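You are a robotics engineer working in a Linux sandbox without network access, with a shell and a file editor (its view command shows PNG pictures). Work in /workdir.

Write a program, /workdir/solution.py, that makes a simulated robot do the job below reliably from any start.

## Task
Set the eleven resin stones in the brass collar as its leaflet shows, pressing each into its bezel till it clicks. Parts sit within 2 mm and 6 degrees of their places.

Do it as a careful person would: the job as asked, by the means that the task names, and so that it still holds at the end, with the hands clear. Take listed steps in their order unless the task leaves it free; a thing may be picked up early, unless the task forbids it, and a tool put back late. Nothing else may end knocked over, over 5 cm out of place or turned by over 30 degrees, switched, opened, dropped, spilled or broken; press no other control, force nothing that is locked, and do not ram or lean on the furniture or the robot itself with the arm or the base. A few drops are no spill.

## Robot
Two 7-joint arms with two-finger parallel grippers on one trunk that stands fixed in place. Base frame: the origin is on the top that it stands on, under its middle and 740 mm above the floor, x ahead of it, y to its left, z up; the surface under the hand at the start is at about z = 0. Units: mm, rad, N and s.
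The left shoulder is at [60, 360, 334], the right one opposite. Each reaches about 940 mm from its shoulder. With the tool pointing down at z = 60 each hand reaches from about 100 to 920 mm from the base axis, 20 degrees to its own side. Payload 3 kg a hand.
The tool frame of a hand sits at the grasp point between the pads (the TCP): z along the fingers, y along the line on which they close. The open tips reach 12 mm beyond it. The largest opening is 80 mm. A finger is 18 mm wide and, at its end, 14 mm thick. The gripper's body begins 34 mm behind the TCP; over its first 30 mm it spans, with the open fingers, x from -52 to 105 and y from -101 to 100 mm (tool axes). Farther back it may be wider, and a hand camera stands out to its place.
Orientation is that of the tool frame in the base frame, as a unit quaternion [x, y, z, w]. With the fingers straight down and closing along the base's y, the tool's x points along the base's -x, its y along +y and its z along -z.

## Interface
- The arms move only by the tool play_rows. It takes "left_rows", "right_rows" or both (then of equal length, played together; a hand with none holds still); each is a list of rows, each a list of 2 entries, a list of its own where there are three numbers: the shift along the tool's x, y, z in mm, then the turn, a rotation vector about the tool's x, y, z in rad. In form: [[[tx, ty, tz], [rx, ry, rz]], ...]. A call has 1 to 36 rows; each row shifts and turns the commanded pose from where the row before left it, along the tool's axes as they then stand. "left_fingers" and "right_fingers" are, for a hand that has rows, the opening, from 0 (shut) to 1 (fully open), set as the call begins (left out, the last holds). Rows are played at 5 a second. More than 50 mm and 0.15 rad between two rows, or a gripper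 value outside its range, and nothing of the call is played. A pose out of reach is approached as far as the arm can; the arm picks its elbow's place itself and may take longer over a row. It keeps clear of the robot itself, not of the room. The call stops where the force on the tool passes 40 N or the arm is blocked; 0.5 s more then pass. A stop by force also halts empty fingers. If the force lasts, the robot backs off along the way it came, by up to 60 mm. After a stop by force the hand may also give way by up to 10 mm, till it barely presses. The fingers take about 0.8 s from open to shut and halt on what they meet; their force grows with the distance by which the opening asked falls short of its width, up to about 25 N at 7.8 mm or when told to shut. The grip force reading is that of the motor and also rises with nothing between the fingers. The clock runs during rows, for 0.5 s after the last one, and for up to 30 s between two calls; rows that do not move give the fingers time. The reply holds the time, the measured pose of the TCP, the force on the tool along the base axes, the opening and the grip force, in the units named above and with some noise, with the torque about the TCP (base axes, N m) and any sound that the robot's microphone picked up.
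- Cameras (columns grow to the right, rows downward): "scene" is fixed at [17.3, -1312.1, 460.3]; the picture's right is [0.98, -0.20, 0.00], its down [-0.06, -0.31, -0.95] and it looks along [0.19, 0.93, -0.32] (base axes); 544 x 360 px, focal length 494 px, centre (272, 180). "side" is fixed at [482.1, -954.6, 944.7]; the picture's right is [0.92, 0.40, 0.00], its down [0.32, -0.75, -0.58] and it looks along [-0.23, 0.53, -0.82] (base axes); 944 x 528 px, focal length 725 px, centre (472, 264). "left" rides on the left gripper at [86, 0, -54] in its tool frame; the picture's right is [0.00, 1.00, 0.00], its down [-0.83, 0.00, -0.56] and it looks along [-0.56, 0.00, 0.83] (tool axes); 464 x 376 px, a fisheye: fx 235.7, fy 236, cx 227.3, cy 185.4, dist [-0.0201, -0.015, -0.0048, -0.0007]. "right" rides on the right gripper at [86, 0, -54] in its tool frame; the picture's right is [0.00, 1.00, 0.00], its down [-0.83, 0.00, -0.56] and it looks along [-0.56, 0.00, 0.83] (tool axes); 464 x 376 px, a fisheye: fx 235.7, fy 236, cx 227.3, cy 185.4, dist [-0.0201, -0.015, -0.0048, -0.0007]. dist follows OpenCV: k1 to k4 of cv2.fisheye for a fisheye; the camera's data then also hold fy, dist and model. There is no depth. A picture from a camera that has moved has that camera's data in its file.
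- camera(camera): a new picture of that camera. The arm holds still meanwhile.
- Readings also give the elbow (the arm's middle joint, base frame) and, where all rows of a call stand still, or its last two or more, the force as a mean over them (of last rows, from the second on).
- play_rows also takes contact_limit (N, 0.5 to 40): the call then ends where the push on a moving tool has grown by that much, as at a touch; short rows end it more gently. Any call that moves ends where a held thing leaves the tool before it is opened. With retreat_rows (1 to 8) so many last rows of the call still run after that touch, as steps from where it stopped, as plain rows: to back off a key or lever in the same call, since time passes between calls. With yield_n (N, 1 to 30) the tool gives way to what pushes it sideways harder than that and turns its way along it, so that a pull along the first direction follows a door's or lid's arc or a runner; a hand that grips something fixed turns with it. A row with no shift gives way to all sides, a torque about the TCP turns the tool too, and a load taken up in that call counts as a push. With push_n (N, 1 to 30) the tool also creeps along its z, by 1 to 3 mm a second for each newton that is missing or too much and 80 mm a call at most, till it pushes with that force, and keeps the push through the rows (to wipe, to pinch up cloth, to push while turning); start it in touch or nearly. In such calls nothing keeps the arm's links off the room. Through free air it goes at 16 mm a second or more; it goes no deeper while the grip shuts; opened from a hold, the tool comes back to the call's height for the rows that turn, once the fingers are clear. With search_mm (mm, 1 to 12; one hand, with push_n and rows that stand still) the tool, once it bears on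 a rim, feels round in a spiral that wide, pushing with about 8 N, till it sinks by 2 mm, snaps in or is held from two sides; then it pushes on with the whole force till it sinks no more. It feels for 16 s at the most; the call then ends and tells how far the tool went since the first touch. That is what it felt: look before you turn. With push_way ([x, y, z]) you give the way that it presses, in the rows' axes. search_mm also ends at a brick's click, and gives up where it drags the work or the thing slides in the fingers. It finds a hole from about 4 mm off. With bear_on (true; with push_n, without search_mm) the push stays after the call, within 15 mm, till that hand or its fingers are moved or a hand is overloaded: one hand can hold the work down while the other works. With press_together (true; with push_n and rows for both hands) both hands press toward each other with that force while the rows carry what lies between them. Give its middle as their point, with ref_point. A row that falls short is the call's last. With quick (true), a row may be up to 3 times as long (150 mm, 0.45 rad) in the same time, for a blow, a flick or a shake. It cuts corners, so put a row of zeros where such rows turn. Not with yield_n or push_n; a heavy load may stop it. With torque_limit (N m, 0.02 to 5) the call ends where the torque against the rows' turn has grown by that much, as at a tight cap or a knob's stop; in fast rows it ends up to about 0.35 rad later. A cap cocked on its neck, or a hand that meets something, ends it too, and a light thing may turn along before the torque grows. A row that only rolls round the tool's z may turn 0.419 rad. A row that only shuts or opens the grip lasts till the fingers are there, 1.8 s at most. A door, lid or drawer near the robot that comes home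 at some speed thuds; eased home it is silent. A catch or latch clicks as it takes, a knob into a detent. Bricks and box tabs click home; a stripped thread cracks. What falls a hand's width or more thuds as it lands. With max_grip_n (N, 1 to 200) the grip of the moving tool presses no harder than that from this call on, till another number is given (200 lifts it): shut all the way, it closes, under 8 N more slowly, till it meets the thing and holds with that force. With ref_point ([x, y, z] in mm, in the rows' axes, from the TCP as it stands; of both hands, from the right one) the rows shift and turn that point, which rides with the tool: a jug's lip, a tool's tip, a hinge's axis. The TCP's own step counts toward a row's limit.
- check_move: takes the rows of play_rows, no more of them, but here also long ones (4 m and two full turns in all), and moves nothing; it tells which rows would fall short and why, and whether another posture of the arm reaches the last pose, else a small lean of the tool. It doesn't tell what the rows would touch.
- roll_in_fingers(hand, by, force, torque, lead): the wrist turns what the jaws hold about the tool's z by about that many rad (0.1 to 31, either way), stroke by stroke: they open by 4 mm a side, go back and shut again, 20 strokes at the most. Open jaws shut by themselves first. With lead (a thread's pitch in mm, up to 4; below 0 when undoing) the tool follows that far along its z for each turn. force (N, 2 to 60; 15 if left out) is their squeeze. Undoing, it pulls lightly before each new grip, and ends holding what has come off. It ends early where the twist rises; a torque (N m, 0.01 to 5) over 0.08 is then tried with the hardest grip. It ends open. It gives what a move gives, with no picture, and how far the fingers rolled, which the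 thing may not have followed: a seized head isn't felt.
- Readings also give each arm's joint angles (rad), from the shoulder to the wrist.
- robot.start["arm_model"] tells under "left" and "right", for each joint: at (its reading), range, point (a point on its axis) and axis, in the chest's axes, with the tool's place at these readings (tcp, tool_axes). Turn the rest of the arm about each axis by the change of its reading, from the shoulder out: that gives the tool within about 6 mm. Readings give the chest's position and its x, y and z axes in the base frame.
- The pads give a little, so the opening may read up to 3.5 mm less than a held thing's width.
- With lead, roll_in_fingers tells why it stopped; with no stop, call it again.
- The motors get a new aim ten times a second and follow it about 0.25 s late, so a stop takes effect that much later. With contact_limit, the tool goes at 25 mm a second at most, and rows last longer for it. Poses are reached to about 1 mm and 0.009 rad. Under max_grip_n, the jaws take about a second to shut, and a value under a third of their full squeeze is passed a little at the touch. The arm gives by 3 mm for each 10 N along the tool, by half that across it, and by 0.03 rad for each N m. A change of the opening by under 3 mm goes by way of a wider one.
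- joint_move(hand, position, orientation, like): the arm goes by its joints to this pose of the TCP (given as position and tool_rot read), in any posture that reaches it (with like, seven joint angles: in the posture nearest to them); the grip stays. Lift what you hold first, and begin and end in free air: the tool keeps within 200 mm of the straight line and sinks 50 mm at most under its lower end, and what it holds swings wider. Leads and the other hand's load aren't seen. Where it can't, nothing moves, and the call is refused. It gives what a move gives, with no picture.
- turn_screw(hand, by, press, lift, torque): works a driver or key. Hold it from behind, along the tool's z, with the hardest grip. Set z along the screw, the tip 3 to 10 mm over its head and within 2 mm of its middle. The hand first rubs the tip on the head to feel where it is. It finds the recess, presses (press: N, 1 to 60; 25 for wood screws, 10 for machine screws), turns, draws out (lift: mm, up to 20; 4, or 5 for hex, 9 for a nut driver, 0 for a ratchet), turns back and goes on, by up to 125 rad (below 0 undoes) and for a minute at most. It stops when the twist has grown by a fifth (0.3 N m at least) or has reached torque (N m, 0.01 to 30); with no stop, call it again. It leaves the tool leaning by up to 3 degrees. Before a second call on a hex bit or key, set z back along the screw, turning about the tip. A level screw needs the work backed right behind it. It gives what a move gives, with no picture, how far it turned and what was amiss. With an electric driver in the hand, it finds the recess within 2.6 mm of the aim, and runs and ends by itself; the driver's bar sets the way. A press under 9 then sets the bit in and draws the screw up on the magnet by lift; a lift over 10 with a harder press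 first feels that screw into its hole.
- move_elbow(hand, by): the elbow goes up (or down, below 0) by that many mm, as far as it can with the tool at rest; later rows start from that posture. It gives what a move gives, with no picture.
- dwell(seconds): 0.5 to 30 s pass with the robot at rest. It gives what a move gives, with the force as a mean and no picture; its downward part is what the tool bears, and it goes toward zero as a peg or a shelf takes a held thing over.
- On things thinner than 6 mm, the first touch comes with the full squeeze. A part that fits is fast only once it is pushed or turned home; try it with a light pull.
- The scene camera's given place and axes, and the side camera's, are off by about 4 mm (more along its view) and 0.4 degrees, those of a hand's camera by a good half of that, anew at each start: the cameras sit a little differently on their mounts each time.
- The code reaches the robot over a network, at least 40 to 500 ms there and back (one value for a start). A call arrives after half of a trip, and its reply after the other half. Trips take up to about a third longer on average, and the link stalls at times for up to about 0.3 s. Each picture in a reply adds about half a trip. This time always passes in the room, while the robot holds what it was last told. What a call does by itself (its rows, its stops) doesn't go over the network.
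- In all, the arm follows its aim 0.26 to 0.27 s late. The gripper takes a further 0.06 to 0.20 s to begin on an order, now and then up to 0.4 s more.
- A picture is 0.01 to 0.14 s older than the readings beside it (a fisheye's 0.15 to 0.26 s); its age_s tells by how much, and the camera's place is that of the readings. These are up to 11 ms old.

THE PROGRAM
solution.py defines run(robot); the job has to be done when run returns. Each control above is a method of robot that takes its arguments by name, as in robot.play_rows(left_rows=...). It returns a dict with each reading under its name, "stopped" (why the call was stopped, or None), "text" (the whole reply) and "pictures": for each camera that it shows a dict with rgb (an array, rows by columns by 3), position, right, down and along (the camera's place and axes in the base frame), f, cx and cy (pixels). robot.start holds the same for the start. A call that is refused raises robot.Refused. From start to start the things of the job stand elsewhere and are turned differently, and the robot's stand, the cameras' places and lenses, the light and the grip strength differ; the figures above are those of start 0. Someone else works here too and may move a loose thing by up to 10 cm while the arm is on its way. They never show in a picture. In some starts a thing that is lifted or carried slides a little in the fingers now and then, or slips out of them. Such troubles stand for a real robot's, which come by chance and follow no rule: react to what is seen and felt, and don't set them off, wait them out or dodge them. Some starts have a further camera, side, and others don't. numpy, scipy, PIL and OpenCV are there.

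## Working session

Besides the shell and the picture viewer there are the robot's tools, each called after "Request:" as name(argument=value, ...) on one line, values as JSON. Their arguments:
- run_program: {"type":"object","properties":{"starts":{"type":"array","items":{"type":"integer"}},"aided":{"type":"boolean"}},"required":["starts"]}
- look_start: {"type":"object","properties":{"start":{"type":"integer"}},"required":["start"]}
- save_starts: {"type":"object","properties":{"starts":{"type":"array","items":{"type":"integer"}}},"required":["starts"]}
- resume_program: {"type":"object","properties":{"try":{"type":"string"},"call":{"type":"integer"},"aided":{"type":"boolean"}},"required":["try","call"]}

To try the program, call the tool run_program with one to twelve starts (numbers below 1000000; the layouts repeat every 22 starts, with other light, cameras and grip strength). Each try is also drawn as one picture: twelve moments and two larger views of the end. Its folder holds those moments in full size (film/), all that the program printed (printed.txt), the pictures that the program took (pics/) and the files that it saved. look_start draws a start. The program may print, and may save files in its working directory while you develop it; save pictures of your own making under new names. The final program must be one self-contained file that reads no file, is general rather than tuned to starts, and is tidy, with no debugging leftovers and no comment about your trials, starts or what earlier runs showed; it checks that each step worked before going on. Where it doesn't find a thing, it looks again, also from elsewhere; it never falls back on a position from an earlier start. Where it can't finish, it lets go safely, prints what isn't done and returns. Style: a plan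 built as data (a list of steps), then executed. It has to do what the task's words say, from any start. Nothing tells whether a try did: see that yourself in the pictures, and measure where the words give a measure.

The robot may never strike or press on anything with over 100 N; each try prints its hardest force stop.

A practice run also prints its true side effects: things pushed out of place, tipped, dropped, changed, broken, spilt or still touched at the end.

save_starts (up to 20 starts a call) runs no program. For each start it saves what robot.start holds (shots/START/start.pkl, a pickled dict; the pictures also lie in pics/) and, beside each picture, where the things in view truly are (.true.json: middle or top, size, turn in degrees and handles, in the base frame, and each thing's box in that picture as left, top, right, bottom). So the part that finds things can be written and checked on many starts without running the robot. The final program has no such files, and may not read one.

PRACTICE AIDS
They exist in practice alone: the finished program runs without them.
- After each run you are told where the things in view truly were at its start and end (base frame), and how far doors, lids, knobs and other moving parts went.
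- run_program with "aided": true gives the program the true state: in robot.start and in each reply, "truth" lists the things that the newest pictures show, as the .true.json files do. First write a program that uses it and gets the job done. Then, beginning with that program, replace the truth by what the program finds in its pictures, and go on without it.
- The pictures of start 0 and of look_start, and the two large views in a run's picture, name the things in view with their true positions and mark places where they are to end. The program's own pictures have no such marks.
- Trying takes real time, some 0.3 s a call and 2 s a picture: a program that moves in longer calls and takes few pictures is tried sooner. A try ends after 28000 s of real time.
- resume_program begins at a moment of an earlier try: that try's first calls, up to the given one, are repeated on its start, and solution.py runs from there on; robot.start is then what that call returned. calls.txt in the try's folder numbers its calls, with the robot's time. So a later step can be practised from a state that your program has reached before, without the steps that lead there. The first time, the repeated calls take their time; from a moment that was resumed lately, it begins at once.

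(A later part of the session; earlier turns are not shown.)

```bash
cd /workdir && wc -l src/*.py && cat src/a_parts.py src/b_vision.py
```

```text
  288 src/a_parts.py
  292 src/b_vision.py
  343 src/c_plan.py
  115 src/d_arm.py
  542 src/e_job.py
   46 src/z_dev.py
 1626 total
"""Set the eleven resin stones in the brass collar, in the order of its leaflet.

The right arm does the work and its hand camera does the looking. Lengths are in mm and angles
in degrees. A pose of the tool is (x, y, z, yaw, pitch, roll): all angles zero is fingers down,
closing along y, and pitch tilts the fingertips towards the side that carries the camera.
"""
import itertools
import re
from dataclasses import dataclass, replace
from functools import cache, cached_property

import cv2
import numpy as np
from scipy.ndimage import gaussian_filter1d, gaussian_laplace, map_coordinates
from scipy.optimize import least_squares
from scipy.spatial.transform import Rotation


class Setback(Exception):
    """A step did not go as intended."""


def wrap(angle, period=360.0):
    return (angle + period / 2) % period - period / 2


def heading(yaw):
    yaw = np.radians(yaw)
    return np.stack([np.cos(yaw), np.sin(yaw), 0 * yaw], axis=-1)


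def spin(yaw):
    return np.array([heading(yaw), heading(yaw + 90), UP]).T


def length(vectors):
    return np.linalg.norm(vectors, axis=-1)


def unit(vectors):
    return vectors / length(vectors)[..., None]


def at_height(points, z):
    return np.c_[points[:, :2], np.broadcast_to(z, len(points))]


UP = np.array([0.0, 0.0, 1.0])


# The stones and the collar ------------------------------------------------------------------

WALL = 8.0          # height of a stone's upright side
UPRIGHT, ON_SIDE, UPSIDE_DOWN = 0, 90, 180


@dataclass(frozen=True)
class Cut:
    """A kind of stone: half sizes a and b along its own x and y, no sides if it is domed."""
    name: str
    sides: int
    a: float
    b: float
    thickness: float
    hues: tuple         # the range of its hue
    tint: tuple         # weights of red, green and blue that set it off from other things
    lie: int = UPRIGHT  # its turn about its own x

    @cache
    def lying(self, lie):
        return replace(self, lie=lie)

    @property
    def oval(self):
        return self.a != self.b

    @property
    def period(self):
        """The turn that leaves the outline as it was, or None for a round stone."""
        if self.lie == ON_SIDE:
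            return 360
        return 360 / self.sides if self.sides else 180 if self.oval else None

    @property
    def height(self):
        return self.corners[:, 2].max()

    @property
    def least_relief(self):
        """The contrast, in per cent, that its facets or the highlight on its dome always give."""
        return 0.12 * self.sides if self.sides else 1.6

    def outline(self):
        if self.sides:
            turns = (np.arange(self.sides) + 0.5) * 360 / self.sides + 90 * (self.lie == ON_SIDE)
            return heading(turns) * self.a / np.cos(np.pi / self.sides)
        return heading(np.arange(0, 360, 12)) * [self.a, self.b, 0]

    @cached_property
    def corners(self):
        """Points that span the stone, taken from the spot on the ground under its middle."""
        slope = np.array([0, 0.4, 0.8, 1.45])
        layers = [(1, 0), (0.5, 1)] if self.sides else zip(np.cos(slope), np.sin(slope))
        layers = [(1, 0)] + [(scale, WALL + share * (self.thickness - WALL)) for scale, share in layers]
        points = np.vstack([at_height(scale * self.outline(), z - self.thickness / 2) for scale, z in layers])
        points = Rotation.from_euler("x", self.lie, degrees=True).apply(points)
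        return points - points[:, 2].min() * UP

    @cached_property
    def crown(self):
        """The corners of the part that shows its colour: upright faces mostly mirror the ground."""
        return at_height(self.corners, np.maximum(self.corners[:, 2], 0.55 * self.height))

    def width(self, yaw):
        """Width between fingers whose tool is turned by yaw against the stone."""
        return np.ptp(self.corners @ heading(yaw + 90))

    def rim(self, outside, count=30):
        """Points that far outside the outline, and the outward normals there."""
        if self.sides:
            reach = self.a * np.tan(np.pi / self.sides) * np.linspace(-0.7, 0.7, count // self.sides)
            turns = np.repeat(np.arange(self.sides) * 360 / self.sides, len(reach))
            normals = heading(turns)
            points = self.a * normals + np.tile(reach, self.sides)[:, None] * np.cross(UP, normals)
        else:
            points = self.outline()
            normals = unit(points / [self.a ** 2, self.b ** 2, 1])
        return points + outside * normals, normals


TEAL = Cut("teal", 0, 15.0, 11.0, 13.0, (160, 200), (-1.0, 0.5, 0.5))
ORANGE = Cut("orange", 4, 9.0, 9.0, 12.0, (14, 34), (1.0, -1.4, 0.4))
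PURPLE = Cut("purple", 0, 11.5, 8.0, 13.0, (246, 310), (0.66, -1.1, 0.44))
RED = Cut("red", 0, 8.0, 8.0, 13.0, (-25, 14), (1.0, -1.2, 0.2))
BLUE = Cut("blue", 0, 10.5, 10.5, 13.0, (204, 244), (-0.5, -0.5, 1.0))
GREEN = Cut("green", 6, 10.4, 10.4, 12.0, (90, 156), (-0.6, 1.0, -0.4))
CUTS = (TEAL, ORANGE, PURPLE, RED, BLUE, GREEN)


@dataclass(eq=False)
class Stone:
    cut: Cut
    foot: np.ndarray    # middle of its underside
    yaw: float
    match: float = 1.0  # how well its picture fits the cut, 0 to 1

    def corners(self):
        return self.cut.corners @ spin(self.yaw).T + self.foot

    def crown(self):
        return self.cut.crown @ spin(self.yaw).T + self.foot

    def among(self, others, within):
        """Whether one of the others is of the same cut and lies that near."""
        return any(other.cut.name == self.cut.name and length(other.foot - self.foot) < within
                   for other in others)


@dataclass(frozen=True)
class Bezel:
    cut: Cut
    x: float
    y: float

    def __str__(self):
        return ("middle " if self.y == 0 else "left " if self.y > 0 else "right ") + self.cut.name


# The collar's own frame: origin under the teal bezel at table height, x towards the clasp.
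BEZELS = [Bezel(TEAL, 0.0, 0.0)] + [
    Bezel(cut, x, side * y)
    for cut, x, y in ((ORANGE, 10.15, 36.75), (PURPLE, 31.9, 65.65), (RED, 62.4, 81.8),
                      (BLUE, -32.1, 21.35), (GREEN, -10.8, 64.8))
    for side in (1, -1)]
BOARD_TOP, SEAT, PLATE_TOP, RIM_TOP, PIN_TOP = 19.0, 23.0, 23.6, 26.3, 31.0
BOARD = (-69.5, 181.0, 125.0)                       # from x, to x, half width
OUTER_EDGE = (48.5, 100.9, 106.7)                   # ellipses: middle x, half length, half width
INNER_EDGE = (89.7, 70.0, 69.3)
PLATE_END = 81.0
NECK = np.array([67.0, 0.0, BOARD_TOP])             # bare board inside the collar
PINS = ((-55.0, 0.0), (-11.0, 88.7), (56.0, 107.7), (82.0, 88.0), (168.0, 0.0))
LEAFLET_FOOT, LEAFLET_SLOPE, LEAFLET_TOP = 187.0, 1.6, 270.0
BENCH_HALF_WIDTH, CLUTTER_TOP = 338.0, 55.0         # other people's things stand beyond the bench


def in_ellipse(x, y, ellipse, grow=0.0):
    middle, a, b = ellipse
    return np.hypot((x - middle) / (a + grow), y / (b + grow)) < 1


def on_plate(x, y):
    return in_ellipse(x, y, OUTER_EDGE) & ~in_ellipse(x, y, INNER_EDGE) & (x < PLATE_END)


def on_board(x, y, grow=0.0):
    return (x > BOARD[0] - grow) & (x < BOARD[1] + grow) & (np.abs(y) < BOARD[2] + grow)


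def rim_lines():
    """Points along the tops of all the bezels' rims, and the normals there."""
    rims = [b.cut.rim(1.3 if b.cut.sides else 1.1) for b in BEZELS]
    points = np.vstack([rim + [b.x, b.y, RIM_TOP] for b, (rim, _) in zip(BEZELS, rims)])
    return points, np.vstack([normals for _, normals in rims])


def plate_lines():
    """Points along the two edges of the brass plate, and the normals that point off it."""
    points, normals = [], []
    for (middle, a, b), extent, sign in ((OUTER_EDGE, 103, 1), (INNER_EDGE, 74, -1)):
        ring = heading(180 + np.linspace(-extent, extent, 60))
        points.append(ring * [a, b, 0] + [middle, 0, PLATE_TOP])
        normals.append(sign * unit(ring * [b, a, 0]))
    return np.vstack(points), np.vstack(normals)


RIM_LINES, PLATE_LINES = rim_lines(), plate_lines()


@dataclass(frozen=True)
class Collar:
    origin: np.ndarray
    yaw: float

    def to_base(self, points):
        return np.asarray(points) @ spin(self.yaw).T + self.origin

    def to_own(self, points):
        return (np.asarray(points) - self.origin) @ spin(self.yaw)

    def shifted(self, x, y, yaw):
        return Collar(self.origin + [x, y, 0], self.yaw + yaw)

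    def seated(self, bezel):
        return Stone(bezel.cut, self.to_base([bezel.x, bezel.y, SEAT]), self.yaw)


# The hand -----------------------------------------------------------------------------------

TIP, PAD, FINGER, FULL_OPENING = 12.0, 9.0, 14.0, 80.0
LENS = np.array([86.0, 0.0, -54.0])


def axes_of(pose):
    return Rotation.from_euler("ZXY", pose[..., [3, 5, 4]] + [0, 0, 180], degrees=True).as_matrix()


def pose_of(position, quaternion):
    yaw, roll, pitch = Rotation.from_quat(quaternion).as_euler("ZXY", degrees=True)
    return np.r_[position, yaw, wrap(pitch - 180), roll]


def moved(pose, shift):
    return pose + np.r_[shift, 0, 0, 0]


def placing(in_tool, point, angles):
    """The pose with these angles that puts a point of the tool at a point of the room."""
    pose = np.insert(np.array(angles, float), [0, 0, 0], 0.0, axis=-1)
    pose[..., :3] = point - axes_of(pose) @ in_tool
    return pose


def shell(low, high, spacing):
    """Points over the faces of a box."""
    lines = [np.linspace(a, b, int(np.ceil((b - a) / spacing)) + 1) for a, b in zip(low, high)]
    points = np.array(list(itertools.product(*lines)))
    return points[((points == low) | (points == high)).any(axis=1)]


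def finger_points():
    """One shut finger: a straight tip, then a shank that slants outwards."""
    points = shell((-PAD, 0, -34), (PAD, FINGER, TIP), 4.6)
    points[:, 1] += np.clip(-6 - points[:, 2], 0, 20)
    return points


FINGER_POINTS = finger_points()
BODY_BOXES = (((-20, -101, -46), (20, 101, -34), 9), ((-31, -101, -90), (31, 101, -46), 14),
              ((-52, -17, -82), (-31, 17, -47), 9), ((-50, -50, -260), (50, 50, -110), 50))
CAMERA_POINTS = np.array([(x, y, z) for x, z in ((111, -66), (96, -49), (90, -84), (76, -69))
                          for y in (-12.5, 0, 12.5)])
BODY_POINTS = np.vstack([shell(*box) for box in BODY_BOXES] + [CAMERA_POINTS])
BODY_EDGES = np.vstack([shell(low, high, 36) for low, high, _ in BODY_BOXES[:3]] + [CAMERA_POINTS])


def fingers(opening):
    left = FINGER_POINTS + [0, opening / 2, 0]
    return left, left * [1, -1, 1]


# Looking ------------------------------------------------------------------------------------

class Shot:
    """A picture of the hand camera, with its colours balanced on the white body of the hand."""

    def __init__(self, picture, pose, opening, mount):
        self.data = picture
        left, _, right = np.linalg.svd(np.array([picture[k] for k in ("right", "down", "along")]).T)
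        self.given_axes = left @ right
        self.remount(mount)
        rgb = picture["rgb"].astype(np.float32)
        rows, columns = rgb.shape[:2]
        white = np.median(rgb[-20:, columns // 3:-columns // 3].reshape(-1, 3), axis=0) + 1
        self.rgb = rgb * np.clip(white.mean() / white, 0.9, 1.1).astype(np.float32)
        self.light = 255 * (self.rgb / 255) ** 2.2
        smooth = cv2.GaussianBlur(self.rgb, (0, 0), 0.7)
        self.hue = wrap(cv2.cvtColor(smooth, cv2.COLOR_RGB2HSV)[..., 0] - 150) + 150
        self.saturation = np.ptp(smooth, axis=2) / (smooth.max(axis=2) + 8)
        self.shares = smooth / (smooth.sum(axis=2, keepdims=True) + 15)
        self.free = self.unhidden(pose, opening)

    def remount(self, mount):
        """Correct the camera's place by a shift and a rotation vector in its own axes."""
        self.origin = np.array(self.data["position"]) + self.given_axes @ mount[:3]
        self.axes = self.given_axes @ Rotation.from_rotvec(mount[3:], degrees=True).as_matrix()

    def bent(self, angle):
        return angle * np.polyval(np.r_[self.data["dist"][::-1], 1], angle ** 2)

    def project(self, points):
        local = (points - self.origin) @ self.axes
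        radius = np.hypot(local[..., 0], local[..., 1]) + 1e-9
        scale = self.bent(np.minimum(np.arctan2(radius, local[..., 2]), 1.4)) / radius
        data = self.data
        return local[..., :2] * scale[..., None] * [data["f"], data["fy"]] + [data["cx"], data["cy"]]

    def locate(self, pixel, z):
        """The point at height z that shows at this pixel."""
        data = self.data
        offset = (pixel - [data["cx"], data["cy"]]) / [data["f"], data["fy"]]
        radius, angles = np.hypot(*offset) + 1e-9, np.linspace(0, 1.4, 400)
        angle = np.interp(radius, self.bent(angles), angles)
        ray = self.axes @ np.r_[offset / radius * np.sin(angle), np.cos(angle)]
        return self.origin + ray * (z - self.origin[2]) / min(ray[2], -0.05)

    def unhidden(self, pose, opening):
        """Mask of the pixels that show the room, not the hand or the lens's black border."""
        mask = np.zeros(self.hue.shape, np.uint8)
        cv2.circle(mask, (int(self.data["cx"]), int(self.data["cy"])), int(0.97 * self.data["f"]), 1, -1)
        for part in (*fingers(opening), shell((-31, -101, -60), (31, 101, -34), 20)):
            pixels = self.project(part @ axes_of(pose).T + pose[:3])
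            cv2.fillConvexPoly(mask, cv2.convexHull(pixels.astype(np.int32)), 0)
        return cv2.erode(mask, np.ones((9, 9), np.uint8), borderValue=0)

    def shows(self, pixels):
        return self.sample(self.free, pixels, order=0) > 0

    def faces(self, stone, obliquity=0.8):
        """Whether the picture shows all of the stone, and steeply enough to be trusted."""
        x, y, z = self.origin - stone.foot
        return np.hypot(x, y) < obliquity * z and self.shows(self.project(stone.corners())).mean() > 0.8

    def covers(self, stone, pixel, slack=3):
        """Whether the stone shows within slack of that pixel."""
        hull = cv2.convexHull(self.project(stone.corners()).astype(np.float32))
        return cv2.pointPolygonTest(hull, pixel.tolist(), True) > -slack

    @staticmethod
    def sample(image, pixels, order=1):
        return map_coordinates(image, [pixels[..., 1], pixels[..., 0]], order=order)

    def profiles(self, image, pixels, normals, reach):
        """The image's values along lines through the pixels, and the distances along them."""
        steps = np.arange(-reach, reach + 0.1, 0.25)
        return self.sample(image, pixels[:, None] + steps[:, None] * normals[:, None]), steps


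def half_level(profiles):
    """Where each profile falls from its first level to its last, in pixels from its middle."""
    first, last = profiles[:, :3].mean(axis=1), profiles[:, -3:].mean(axis=1)
    share = np.clip((profiles - last[:, None]) / (first - last + 1e-6)[:, None], 0, 1)
    return (share.sum(axis=1) - profiles.shape[1] / 2) * 0.25, first, last


def spot_collar(shot):
    """A rough place of the collar from the shape of its brass plate, or None."""
    cell, half = 3.0, 42
    cells = np.arange(-170, 171) * cell
    x, y = np.meshgrid(cells + shot.origin[0], cells + shot.origin[1], indexing="ij")
    pixels = shot.project(np.dstack([x, y, np.full_like(x, PLATE_TOP)]))
    hue, saturation = shot.sample(shot.hue, pixels, 0), shot.sample(shot.saturation, pixels)
    brass = (hue > 38) & (hue < 62) & (saturation > 0.42)
    bright = shot.sample(shot.rgb[..., 0], pixels)
    dark = (saturation < 0.25) & (bright < 100) & shot.shows(pixels)
    evidence = (brass * 1.0 - dark).astype(np.float32)
    u, v = np.meshgrid(*[np.arange(-half, half + 1) * cell] * 2, indexing="ij")
    best = (0.45, None)
    for yaw in range(-180, 180, 4):
        own = np.dstack([u, v, 0 * u]) @ spin(yaw) + [OUTER_EDGE[0], 0, 0]
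        plate = on_plate(own[..., 0], own[..., 1])
        ground = in_ellipse(own[..., 0], own[..., 1], OUTER_EDGE, 14) & ~plate
        pattern = (plate / plate.sum() - ground / ground.sum()).astype(np.float32) / 2
        scores = cv2.matchTemplate(evidence, pattern, cv2.TM_CCORR)
        i, j = np.unravel_index(scores.argmax(), scores.shape)
        if scores[i, j] > best[0]:
            middle = np.array([x[i + half, 0], y[0, j + half], 0])
            best = (scores[i, j], Collar(middle - OUTER_EDGE[0] * heading(yaw), yaw))
    return best[1]


def trace_collar(shot, collar, reach):
    """Find the collar's lines within reach (pixels) of where they should be.

    Returns the points of the collar that were seen, their pixels and the lines' normals there.
    """
    found = []
    for lines in (RIM_LINES, PLATE_LINES):
        own, outward = lines
        points = collar.to_base(own)
        pixels = shot.project(points)
        along = shot.project(collar.to_base(own + 0.1 * np.cross(UP, outward))) - pixels
        normals = unit(along[:, ::-1] * [-1, 1])
        if lines is RIM_LINES:
            values, steps = shot.profiles(1 - shot.saturation, pixels, normals, reach + 2)
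            base = np.maximum(values[:, :3].mean(axis=1), values[:, -3:].mean(axis=1))
            rise = values.max(axis=1) - base
            weights = np.clip(values - (base + 0.35 * rise)[:, None], 0, None)
            offsets = weights @ steps / (weights.sum(axis=1) + 1e-9)
            good = (base < 0.65) & (rise > 0.1)
        else:
            offsets, brass, board = half_level(shot.profiles(shot.rgb[..., 0], pixels, normals, reach + 2)[0])
            side_hidden = ((shot.origin - points) * (outward @ spin(collar.yaw).T)).sum(axis=1) < 10
            good = (brass > 1.5 * board) & side_hidden
        good &= shot.shows(pixels)
        found.append((own[good], (pixels + offsets[:, None] * normals)[good], normals[good]))
    return [np.vstack(part) for part in zip(*found)]


def fit_collar(shots, collar, reaches, mount=None):
    """Refine the collar's place and, if one is given, the camera's mount.

    Returns both, and the number of traced points in each picture that agree with the fit.
    """
    def apply(change):
        if mount is not None:
            for shot in shots:
                shot.remount(mount + change[3:])
        return collar.shifted(*change[:3])

    def misses(change):
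        trial = apply(change)
        parts = [((shot.project(trial.to_base(own)) - pixels) * normals).sum(axis=1)
                 for shot, (own, pixels, normals) in zip(shots, traces)]
        return np.concatenate(parts + [0.1 * change])

    change = np.zeros(3 if mount is None else 9)
    for reach in reaches:
        traces = [trace_collar(shot, apply(change), reach) for shot in shots]
        change = least_squares(misses, change, loss="soft_l1", f_scale=0.3).x
    agreeing = (np.abs(misses(change)[:-len(change)]) < 0.7).sum() / len(shots)
    return apply(change), None if mount is None else mount + change[3:], agreeing


def silhouette(pixels, count=48):
    """Points spread round the hull of the pixels, as weights of them, and their normals."""
    hull = cv2.convexHull(pixels.astype(np.float32), returnPoints=False).ravel()
    sides = pixels[np.roll(hull, -1)] - pixels[hull]
    ends = np.r_[0, np.cumsum(np.linalg.norm(sides, axis=1))]
    place = np.interp((np.arange(count) + 0.5) / count * ends[-1], ends, np.arange(len(ends)))
    side, weights = place.astype(int), np.zeros((count, len(pixels)))
    weights[np.arange(count), hull[side]] = 1 - place % 1
    weights[np.arange(count), np.roll(hull, -1)[side]] += place % 1
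    return weights, unit(sides[side, ::-1] * [1, -1])


def fit_stone(shot, stone, reaches=(3, 2, 2), slide=None):
    """Refine a stone's place and turn on its outline in the picture; its height is kept.

    A stone between the pads can only move along slide, and only its two free ends count.
    """
    corners = stone.cut.crown if slide is None else stone.cut.corners
    mix = np.array(stone.cut.tint, np.float32)
    tint, tinge = shot.light @ mix, shot.rgb @ mix / (shot.rgb.sum(axis=2) + 15)

    def changed(change):
        if slide is not None:
            return Stone(stone.cut, stone.foot + change[0] * slide, stone.yaw)
        return Stone(stone.cut, stone.foot + [*change[:2], 0], stone.yaw + change[2])

    def pixels_at(change):
        trial = changed(change)
        return shot.project(corners @ spin(trial.yaw).T + trial.foot)

    def misses(change):
        gaps = ((weights @ pixels_at(change) - edges) * normals).sum(axis=1) + change[3]
        return np.r_[gaps[sharp], change * [0.01, 0.01, 0.02, 0.1]]

    change = np.zeros(4)
    for reach in reaches:
        weights, normals = silhouette(pixels_at(change))
        if slide is not None:
            weights, normals = (part[np.abs(normals[:, 1]) > 0.75] for part in (weights, normals))
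        expected = weights @ pixels_at(change) + change[3] * normals
        values, steps = shot.profiles(tint, expected, normals, reach + 3)
        shares, _ = shot.profiles(tinge, expected, normals, reach + 3)
        fall = -gaussian_filter1d(shares, 3, axis=1, order=1)[:, 12:-12]
        steepest = fall.argmax(axis=1) + 12
        window = np.take_along_axis(values, steepest[:, None] + np.arange(-11, 12), axis=1)
        edges = expected + (steps[steepest] + half_level(window)[0])[:, None] * normals
        sharp = fall.max(axis=1) > 0.004
        change = least_squares(misses, change, loss="cauchy", f_scale=0.4).x
    return replace(changed(change), match=(np.abs(misses(change)[:-4]) < 0.8).sum() / len(sharp))


def patches(shot, cut):
    """The hulls of the picture's patches of that stone's colour, at a weak and a strong level."""
    tinge = (shot.shares @ cut.tint) * (shot.hue > cut.hues[0]) * (shot.hue < cut.hues[1])
    for level in (0.08, 0.125):
        mask = (tinge > level).astype(np.uint8)
        for operation in (cv2.MORPH_CLOSE, cv2.MORPH_OPEN):
            mask = cv2.morphologyEx(mask, operation, np.ones((3, 3), np.uint8))
        contours, _ = cv2.findContours(mask, cv2.RETR_EXTERNAL, cv2.CHAIN_APPROX_NONE)
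        yield from (cv2.convexHull(c)[:, 0].astype(np.float32) for c in contours if cv2.contourArea(c) > 15)


def stone_from_patch(shot, cut, hull, floor):
    """The stone, lying at that height, that would give this patch; None if the size is wrong."""
    moments = cv2.moments(hull)
    middle = np.array([moments["m10"], moments["m01"]]) / moments["m00"]
    foot = shot.locate(middle, floor + 0.62 * cut.height) - 0.62 * cut.height * UP
    ways = heading(np.arange(0, 360, 10))[:, :2].T
    guesses = [Stone(cut, foot, yaw) for yaw in np.arange(0, cut.period or 1, 7.5)]

    def unlikeness(stone):
        excess = (shot.project(stone.crown()) @ ways).max(axis=0) - (hull @ ways).max(axis=0)
        return np.std(excess + np.roll(excess, 18))

    guess = min(guesses, key=unlikeness)
    area = cv2.contourArea(cv2.convexHull(shot.project(guess.crown()).astype(np.float32)))
    if not 0.45 < moments["m00"] / area < 1.8:
        return None
    turns = (0, 180) if cut.lie == ON_SIDE else (0,)
    fits = [fit_stone(shot, replace(guess, yaw=guess.yaw + turn)) for turn in turns]
    return max(fits, key=lambda stone: stone.match)


def relief(shot, stone):
    """The contrast of facets and highlights on a stone's top, in per cent; its underside has none."""
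    cut, grey = stone.cut, shot.rgb.mean(axis=2)
    rings = np.vstack([scale * cut.rim(0)[0] for scale in np.linspace(0.1, 0.6 if cut.sides else 0.72, 12)])
    pixels = shot.project(at_height(rings, cut.thickness) @ spin(stone.yaw).T + stone.foot)
    bends = shot.sample(gaussian_laplace(grey, 1.1), pixels)
    glints = np.clip(np.median(bends) - bends, 0, None)
    return 100 * np.sqrt(np.mean(glints ** 2)) / (shot.sample(grey, pixels).mean() + 10)


def likeliest_stone(shot, cut, hull, floor):
    """The stone that gives this patch: upright, unless the picture clearly tells otherwise."""
    stone = stone_from_patch(shot, cut, hull, floor)
    match = stone.match if stone else 0.0
    toppled = stone_from_patch(shot, cut.lying(ON_SIDE), hull, floor) if match < 0.85 else None
    if toppled and toppled.match > max(0.6, match + 0.12):
        return toppled
    if match > 0.7 and shot.faces(stone, obliquity=0.45) and length(shot.origin - stone.foot) < 175:
        if relief(shot, stone) < cut.least_relief:
            return fit_stone(shot, replace(stone, cut=cut.lying(UPSIDE_DOWN)))
    return stone if match > 0.4 else None


def find_stones(shot, collar, known=()):
    """The stones on and round the board that this picture shows, other than the known ones."""
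    def place(pixel, floor):
        return collar.to_own(shot.locate(pixel, collar.origin[2] + floor + 6))[:2]

    stones = []
    for cut in CUTS:
        for hull in patches(shot, cut):
            middle = hull.mean(axis=0)
            settled = [*known, *(stone for stone in stones if stone.match > 0.85)]
            if any(stone.cut.name == cut.name and shot.covers(stone, middle) for stone in settled):
                continue
            floor = 0.0
            if on_board(*place(middle, floor), grow=3):
                floor = RIM_TOP - 1 if on_plate(*place(middle, RIM_TOP - 1)) else BOARD_TOP
            x, y = place(middle, floor)
            if -280 < x < LEAFLET_FOOT + 15 and abs(y) < BENCH_HALF_WIDTH + 5:
                stone = likeliest_stone(shot, cut, hull, collar.origin[2] + floor)
                stones += [stone] if stone else []
    stones.sort(key=lambda stone: -stone.match)
    return [stone for k, stone in enumerate(stones) if not stone.among(stones[:k], 12)]
```

```bash
cd /workdir && cat src/c_plan.py src/d_arm.py
```

```text
# Room for the hand --------------------------------------------------------------------------

SHOULDER = np.array([60.0, -360.0, 334.0])
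MOST_TWIST = 108.0
LEAST_SPAN = 215.0                                  # shoulder to wrist with the elbow fully bent
COLUMNS = (((66.0, -354.0), 99.0), ((0.0, 0.0), 80.0))      # keep-outs: arm's foot, camera pole
FINGER_LEEWAY = 8.0                                 # the fingers may come this much closer to them
MARGINS = (4, 2, 1, 0)
CARRY_HEIGHT = 50.0                                 # of the fingertips on their way
TIPPED = 49.0                                       # the pitch to which the hand turns a stone over
OVERHEAD = 160.0                                    # height of the camera for a look from above


def bearing_of(point):
    return np.degrees(np.arctan2(point[..., 1] - SHOULDER[1], point[..., 0] - SHOULDER[0]))


def twist_of(pose):
    """The tool's yaw against the direction in which the arm points."""
    return wrap(pose[..., 3] - bearing_of(pose))


def line(start, end, step):
    """Poses from start to end, at most step apart, turning the way that the wrist allows."""
    change = end - start
    change[3] = bearing_of(end) + twist_of(end) - bearing_of(start) - twist_of(start)
    count = int(max(length(change[:3]) / step, np.abs(change[3:]).sum() / 8)) + 1
    return start + np.linspace(0, 1, count + 1)[:, None] * change


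def chain(poses, step):
    return np.vstack([poses[0]] + [line(a, b, step)[1:] for a, b in zip(poses, poses[1:])])


def carried(points, poses):
    """Points of the tool's frame in the base frame, for each of the poses."""
    return points @ axes_of(poses).transpose(0, 2, 1) + poses[:, None, :3]


def wrist_spans(poses):
    """Distances from the shoulder to the wrist joint, with the elbow up."""
    along = axes_of(poses)[:, :, 2]
    flange = poses[:, :3] - 207 * along - SHOULDER
    wrist = flange - 88 * heading(bearing_of(poses))
    for _ in range(4):
        span, way = length(wrist)[:, None], unit(wrist)
        bend = np.arccos(np.clip((span ** 2 + 393 ** 2 - 327 ** 2) / (2 * 393 * span), -1, 1)) + 0.21
        forearm = way * np.cos(bend) - unit(UP - way * way[:, 2:]) * np.sin(bend)
        wrist = flange - 88 * unit(forearm - along * (forearm * along).sum(axis=1)[:, None])
    return length(wrist)


def leeway(poses, opening):
    """How far each pose is from the limits of the robot itself."""
    tips = [(x, side * (opening / 2 + FINGER), TIP) for x in (-PAD, PAD) for side in (-1, 1)]
    rooms = [wrist_spans(poses) - LEAST_SPAN, MOST_TWIST - np.abs(twist_of(poses))]
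    for own, extra in ((np.array(tips), FINGER_LEEWAY), (BODY_EDGES, 0.0)):
        points = carried(own, poses)[..., :2]
        rooms += [length(points - centre).min(axis=1) - radius + extra for centre, radius in COLUMNS]
    return np.min(rooms, axis=0)


class Terrain:
    """A height map, in the collar's frame, of all that the hand has to keep clear of."""
    CORNER, SIZE = np.array([-330, -520]), (760, 1040)

    def __init__(self, collar, stones):
        self.collar, self.stones = collar, stones
        x, y = np.ogrid[tuple(slice(c, c + n) for c, n in zip(self.CORNER, self.SIZE))]
        heights = np.zeros(self.SIZE)
        heights[(np.abs(x - 133) < 14) & (np.abs(y) < 148)] = 7             # the board's brackets
        heights[on_board(x, y)] = BOARD_TOP
        heights[in_ellipse(x, y, INNER_EDGE, 9) & ~in_ellipse(x, y, INNER_EDGE)] = PLATE_TOP
        heights[on_plate(x, y)] = RIM_TOP
        for pin_x, pin_y in PINS:
            heights[np.hypot(x - pin_x, np.abs(y) - pin_y) < 2.6] = PIN_TOP
        heights = np.maximum(heights, CLUTTER_TOP * (np.abs(y) > BENCH_HALF_WIDTH))
        heights = np.maximum(heights, np.minimum((x - LEAFLET_FOOT) * LEAFLET_SLOPE, LEAFLET_TOP))
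        heights = heights.astype(np.float32)
        for stone in stones:
            corners = collar.to_own(stone.corners())
            cells = np.round(corners[:, 1::-1] - self.CORNER[::-1]).astype(np.int32)
            for level in corners[:, 2].max() - np.array([5.1, 3.4, 1.7]):
                cv2.fillConvexPoly(heights, cv2.convexHull(cells[corners[:, 2] > level]), level + 1.7)
        self.grown = {m: cv2.dilate(heights, cv2.getStructuringElement(cv2.MORPH_ELLIPSE, (2 * m + 1,) * 2))
                      for m in (*MARGINS, 7)}

    def gap(self, points, margin):
        """Least height of the points over the map, with everything on it widened by margin."""
        own = self.collar.to_own(points)
        cells = np.clip(np.round(own[..., :2] - self.CORNER).astype(int), 0, np.subtract(self.SIZE, 1))
        return (own[..., 2] - self.grown[margin][cells[..., 0], cells[..., 1]]).min(axis=-1)

    def admitted(self, poses, opening, margin, load=None, least_leeway=None):
        """At which of the poses there is room for the hand and its load (in the tool's frame)."""
        good = leeway(poses, opening) > (margin if least_leeway is None else least_leeway)
        parts = [(np.vstack(fingers(opening)), margin, 0.3),
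                 (BODY_POINTS, 7 if margin > 2 else 4, 1.5 + margin / 2)]
        for own, widening, least in parts + ([] if load is None else [(load, margin // 2, -0.6)]):
            chosen = np.flatnonzero(good)
            for first in range(0, len(chosen), 500):
                batch = chosen[first:first + 500]
                good[batch] = self.gap(carried(own, poses[batch]), widening) > least
        return good

    def admits(self, poses, *args, **options):
        return self.admitted(np.atleast_2d(poses), *args, **options).all()

    def routes(self, start, end, opening, load):
        """Ways between two poses above the work, the shortest first."""
        def exits(pose):
            steps = ((0, 25), (35, 10), (-50, 20), (60, 0), (80, 30), (-100, 40))
            return [moved(pose, out * heading(bearing_of(pose)) + up * UP) for out, up in steps]

        def roomy(a, b, margin, least_leeway):
            return self.admits(line(a, b, 8)[1:], opening, margin, load, least_leeway=least_leeway)

        def gates(pose):
            least = min(leeway(pose[None], opening)[0] - 2, -4)
            return [pose] + [gate for gate in exits(pose) if roomy(pose, gate, 0, least)]

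        firsts, lasts = gates(start), gates(end)
        hubs = [[]] + [[np.r_[SHOULDER[:2] + 275 * heading(b)[:2], 95, b, 30, 0]] for b in (-30, 0, 30, 60)]
        ways = [[a, *hub, b] for a in firsts for hub in hubs for b in lasts]
        for way in sorted(ways, key=lambda w: length(np.diff([start, *w, end], axis=0)[:, :3]).sum()):
            if all(roomy(a, b, 4, 4) for a, b in zip(way, way[1:])):
                yield [*way, end]


# Ways to meet a stone -----------------------------------------------------------------------

def slant(pose, lean):
    """The shift that lifts the hand by 1 mm, along its own axis (lean 1) or upright (lean 0)."""
    along = axes_of(pose)[:, 2]
    return UP + lean * along * [1, 1, 0] / along[2]


class Approach:
    def raised(self, stone, rise):
        pose = self.pose(stone)
        return pose + np.multiply.outer(rise, np.r_[slant(pose, self.lean), 0, 0, 0])

    def descent(self, stone, collar):
        """Poses from the height at which the hand travels down to the stone."""
        top = max(collar.origin[2] + CARRY_HEIGHT - stone.foot[2] - self.height, 20)
        return self.raised(stone, np.array([top] + [r for r in (31, 22, 15, 9, 4, self.lowest) if r < top]))


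@dataclass(frozen=True)
class Grip(Approach):
    turn: float             # the tool's yaw against the stone's
    pitch: float
    lean: float = 1.0
    play: float = 4.0       # between each open finger and the stone
    height: float = 3.8     # of the pads' lower corner over the stone's foot
    lowest: float = 0.0     # the hand may stay this far above its pose
    least_margin = 2

    def opening(self, stone):
        return stone.cut.width(self.turn) + 2 * self.play

    def pose(self, stone):
        """The pads' lower corners go just behind the stone's middle, or ahead of it to turn it over."""
        yaw, pitch = stone.yaw + self.turn, np.radians(self.pitch)
        edge, lead = (PAD, -5.5) if pitch < 0 else (-PAD, min(PAD, 1.1 / np.tan(pitch + 0.01)))
        corner = stone.foot + self.height * UP + lead * heading(yaw)
        return placing([edge, 0, TIP], corner, (yaw, self.pitch, 0))

    def work(self, stone):
        return [self.pose(stone)]

    def load(self, stone):
        """The stone's corners in the tool's frame, once it is held."""
        pose = self.pose(stone)
        return (stone.corners() - pose[:3]) @ axes_of(pose)

    def fits(self, stone, terrain, margin):
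        """Whether there is room on the whole way down, with open fingers and with the stone."""
        poses, opening = self.descent(stone, terrain.collar), self.opening(stone)
        shut = opening - 2 * self.play
        return (terrain.admits(poses, opening, margin) and terrain.admits(poses[-1], shut, margin)
                and terrain.admits(poses[:-1], shut, margin, self.load(stone)))


@dataclass(frozen=True, eq=False)
class Drag(Approach):
    """The corner of one open finger bears on the stone's top and slides it over the mat."""
    offset: np.ndarray      # the tool's pose, its position taken from the stone's foot
    shift: np.ndarray
    height: float
    lean: float
    lowest = 0.0
    least_margin = 1

    def opening(self, stone):
        return FULL_OPENING

    def pose(self, stone):
        return moved(self.offset, stone.foot)

    def work(self, stone):
        return [moved(self.pose(stone), shift - 2 * UP) for shift in (0, self.shift)]

    def fits(self, stone, terrain, margin):
        poses = self.descent(stone, terrain.collar)
        poses = np.vstack([line(pose, moved(pose, self.shift), 6) for pose in poses])
        return terrain.admits(poses, FULL_OPENING, margin, least_leeway=-4)


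def square_turns(cut):
    """The tool's yaws against a stone at which the pads lie flat on its sides."""
    if cut.period is None:
        return np.arange(-180.0, 180.0, 10.0)
    return wrap(np.arange(0, 360, cut.period) + (90 if cut.sides else 0))


def ranked(grips, stone, terrain, margins):
    """The grips that fit, the handiest and roomiest first."""
    poses = np.array([grip.raised(stone, grip.lowest) for grip in grips])
    hopeful = terrain.admitted(poses, min(grip.opening(stone) for grip in grips), min(margins))
    options = [(abs(grip.pitch - 25) / 5 + (twist / 45) ** 2 + 1 - grip.lean + 10 / (margin + 1), k, margin)
               for k, (grip, twist) in enumerate(zip(grips, twist_of(poses))) if hopeful[k]
               for margin in margins]
    for _, k, margin in sorted(options):
        if hopeful[k] and grips[k].fits(stone, terrain, margin):
            hopeful[k] = False
            yield grips[k]


def setting_grip(target, terrain, pitch):
    """The best way to bring a stone, held at that pitch, down into its bezel, or None."""
    grips = [Grip(turn, pitch, lean=0.0, play=1.5, lowest=1.5) for turn in square_turns(target.cut)]
    return next(ranked(grips, target, terrain, MARGINS), None)


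def direct_grips(stone, target, terrain, margins=(4, 2)):
    """Grips from which the stone can go straight into its bezel."""
    grips = [Grip(turn, pitch, lean) for turn in square_turns(stone.cut)
             for pitch in (25, 30, 35) for lean in (1.0, 0.0)]
    settable = cache(lambda pitch: setting_grip(target, terrain, pitch))
    if stone.cut.lie == UPRIGHT and not on_plate(*terrain.collar.to_own(stone.foot)[:2]):
        yield from (grip for grip in ranked(grips, stone, terrain, margins) if settable(grip.pitch))


def rough_grips(stone, terrain, margins=(4, 2)):
    """Any grips that get the stone off an awkward place."""
    either_way = stone.cut.oval or stone.cut.lie == ON_SIDE
    turns = np.arange(-180.0, 180.0, 90.0) if either_way else square_turns(stone.cut)
    grips = [Grip(turn, pitch, lean, play=3.0, height=3.0) for turn in turns
             for pitch in (0, 10, 20, 25, 30, 35, 40, 44) for lean in (1.0, 0.0)]
    return ranked(grips, stone, terrain, margins)


def tipping_grips(stone, terrain, margins=(4, 2)):
    """Grips that turn a stone from its side onto its foot, or from its top onto its side."""
    if stone.cut.lie == UPRIGHT:
        return ()
    if stone.cut.lie == ON_SIDE:
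        return ranked([Grip(90.0, -10, lean=0.0, height=3.0)], stone, terrain, margins)
    turns = (-90, 90) if stone.cut.oval else square_turns(stone.cut)
    grips = ranked([Grip(turn, -32, lean=0.0, height=2.0) for turn in turns], stone, terrain, margins)
    return (grip for grip in grips if abs(twist_of(grip.pose(stone))) > 50)    # else the wrist is at its end


def open_spots(collar):
    """Places on the mat beside the board, where the hand has room to turn any way."""
    return collar.to_base([(x, side * y, 0) for x in range(-20, 81, 20) for y in range(165, 270, 20)
                           for side in (-1, 1)])


def resting_places(stone, grip, terrain):
    """Where, and how turned, a stone held by that grip can be put down and be handy."""
    def awkwardness(spot):
        crowding = sum(max(0, 70 - length(spot - other.foot)) for other in terrain.stones)
        return length(spot - stone.foot) / 10 + crowding

    for spot in sorted(open_spots(terrain.collar), key=awkwardness):
        for twist in sorted(range(-80, 81, 20), key=abs):
            placed = Stone(stone.cut, spot, bearing_of(spot) + twist - grip.turn)
            if grip.fits(placed, terrain, 4):
                yield placed


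def drags(stone, terrain):
    """Drags that end where the stone can be gripped, then those that bring it nearer to that."""
    outward = heading(bearing_of(stone.foot))
    angles = np.array(list(itertools.product(
        np.arange(-100, 101, 5) + bearing_of(stone.foot), np.arange(10, 58, 2.5), range(-15, 16, 3))))
    poses, costs = [], []
    for side, (inset, off_top) in itertools.product((-1, 1), ((3, 0), (0, 0), (0, 0.25 * stone.cut.b))):
        top = stone.foot + stone.cut.height * UP + off_top * outward
        trials = placing([-PAD, side * (FULL_OPENING / 2 + FINGER - inset), TIP], top, angles)
        trials = trials[terrain.admitted(trials, FULL_OPENING, 2, least_leeway=-3)]
        poses.append(trials)
        costs.append(off_top - inset + np.abs(trials[:, 5]) / 8 + np.abs(trials[:, 4] - 30) / 20)
    poses, costs = np.vstack(poses), np.concatenate(costs)
    if not len(poses):
        return
    costs -= np.minimum(leeway(poses, FULL_OPENING), 8)
    poses = poses[np.argsort(costs)][::1 + len(poses) // 250]
    slides = []
    for way in heading(np.arange(0, 360, 15)):
        left = poses
        for distance in range(8, 161, 8):
            shift = distance * way
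            left = left[terrain.admitted(moved(left, shift), FULL_OPENING, 2, least_leeway=-3)]
            if not len(left) or terrain.gap(stone.corners() + shift, 4 if distance > 8 else 0) < -0.6:
                break
            if distance % 16 == 0:
                slides.append((shift, left))

    def ways(shift, left):
        options = (Drag(moved(pose, -stone.foot), shift, stone.cut.height, lean)
                   for pose in left[:12] for lean in (1.0, 0.0))
        return itertools.islice((drag for drag in options if drag.fits(stone, terrain, 2)), 3)

    def remoteness(slide):
        return length(open_spots(terrain.collar) - stone.foot - slide[0]).min()

    for shift, left in sorted(slides, key=lambda slide: length(slide[0])):
        if any(rough_grips(replace(stone, foot=stone.foot + shift), terrain, (4,))):
            yield from ways(shift, left)
    for slide in sorted(slides, key=remoteness):
        yield from ways(*slide)


def viewpoints(point, terrain):
    """Poses that give a close look at a point."""
    for distance, pitch, twist in itertools.product((55, 85, 120, 170), (25, 35, 45), (0, -30, 30, -70, 70)):
        pose = placing([0, 0, distance], point + 19 * UP, (bearing_of(point) + twist, pitch, 0))
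        if terrain.admits(pose, FULL_OPENING, 4, least_leeway=10):
            yield pose


def overhead_views(point, twist, opening, terrain):
    """Poses that put the camera straight above a point, with that twist if there is room."""
    lens = np.r_[point[:2], terrain.collar.origin[2] + OVERHEAD]
    for pitch, turn in itertools.product((25, 35), (twist, 0, -45, 45, -90, 90)):
        pose = placing(LENS, lens, (bearing_of(point) + np.clip(turn, -90, 90), pitch, 0))
        if terrain.admits(pose, opening, 4):
            yield pose


# The arm ------------------------------------------------------------------------------------

REST = [[0.0, 0.0, 0.0], [0.0, 0.0, 0.0]]
MOST_ROWS = 36


def rows_along(poses):
    back = axes_of(poses[:-1]).transpose(0, 2, 1)
    shifts = back @ np.diff(poses[:, :3], axis=0)[..., None]
    turns = Rotation.from_matrix(back @ axes_of(poses[1:])).as_rotvec()
    return np.stack([shifts[..., 0], turns], axis=1).tolist()


class Arm:
    """The right arm. Every move is reckoned from the pose that was last measured."""

    def __init__(self, robot):
        self.robot, self.reading = robot, dict(robot.start)
        self.mount = np.zeros(6)
        self.sounds = []            # of stones that click in ("snap") or come free ("pop")

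    @property
    def pose(self):
        return pose_of(self.reading["right_position"], self.reading["right_tool_rot"])

    @property
    def gap(self):
        return self.reading["right_finger_gap"]

    def note(self, reply):
        """Keep a reply's readings; returns why the call was stopped, if it was."""
        self.reading.update(reply)
        self.sounds += re.findall("snap|pop", str(reply.get("heard")))
        return reply.get("stopped")

    def play(self, rows, opening=None, **options):
        if opening is not None:
            options["right_fingers"] = float(np.clip(opening / FULL_OPENING, 0, 1))
        for first in range(0, len(rows), MOST_ROWS):
            stop = self.note(self.robot.play_rows(right_rows=rows[first:first + MOST_ROWS], **options))
            if stop:
                return stop
        return None

    def reaches(self, *poses):
        rows = rows_along(chain([self.pose, *poses], 45))
        coarse = rows if len(rows) <= MOST_ROWS else rows_along(np.array([self.pose, *poses]))
        self.note(self.robot.check_move(right_rows=coarse))
        return "fall short" not in self.reading["text"]

    def go(self, *poses, step=35.0, opening=None):
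        """Move through free air."""
        stop = self.play(rows_along(chain([self.pose, *poses], step)) + [REST], opening)
        miss = length(self.pose[:3] - poses[-1][:3])
        if stop or miss > 10:
            raise Setback(stop or f"the arm stopped {miss:.0f} mm short")
        if length(self.reading["right_wrist_force"]) > 10:
            raise Setback("the hand has met something")

    def go_by_joints(self, pose, like):
        orientation = Rotation.from_matrix(axes_of(pose)).as_quat().tolist()
        self.note(self.robot.joint_move(hand="right", position=pose[:3].tolist(), orientation=orientation, like=like))

    def raise_elbow(self):
        """Bring the elbow back on top if it has swung out to the side."""
        if abs(self.reading["right_joint angles"][2]) > 0.9:
            self.note(self.robot.move_elbow(hand="right", by=200))

    def settle(self, pose, tolerance=0.8):
        """Work off the small error that friction leaves."""
        for _ in range(4):
            miss = pose - self.pose
            if np.abs(miss[:3]).max() < tolerance and np.abs(wrap(miss[3:])).max() < 2 * tolerance:
                return
            self.go(pose)

    def feel(self, pose, limit=4.0, step=0.8):
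        """Creep towards a pose; True if the hand touched something on the way."""
        return bool(self.play(rows_along(line(self.pose, pose, step)) + [REST], contact_limit=limit))

    def push(self, force, rows=(REST,) * 4, **options):
        """Bear straight down through the rows."""
        way = -UP @ axes_of(self.pose)
        return self.play(list(rows), push_n=force, push_way=way.tolist(), **options)

    def slide(self, shift, force):
        """Move slowly sideways while bearing down, for as long as the hand keeps its height."""
        self.push(force)
        for pose in line(self.pose, moved(self.pose, shift), 20)[1:]:
            rows = rows_along(line(self.pose, np.r_[pose[:2], self.pose[2], pose[3:]], 1.3))
            if self.push(force, rows) or self.pose[2] < pose[2] - 2:
                return

    def weight(self):
        """What the hand bears, in N."""
        self.note(self.robot.dwell(seconds=3))
        return -self.reading["right_mean force"][2]

    def set_fingers(self, opening):
        self.play([REST] * 4, opening)

    def shot(self):
        self.play([REST])
        self.note(self.robot.camera(camera="right"))
        return Shot(self.reading["pictures"]["right"], self.pose, self.gap, self.mount)

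    def park_left(self, *points):
        pose = pose_of(self.reading["left_position"], self.reading["left_tool_rot"])
        for point in points:
            count = int(length(point - pose[:3]) / 40) + 1
            shift = (point - pose[:3]) @ axes_of(pose) / count
            self.note(self.robot.play_rows(left_rows=[[shift.tolist(), REST[1]]] * count))
            pose[:3] = point
```

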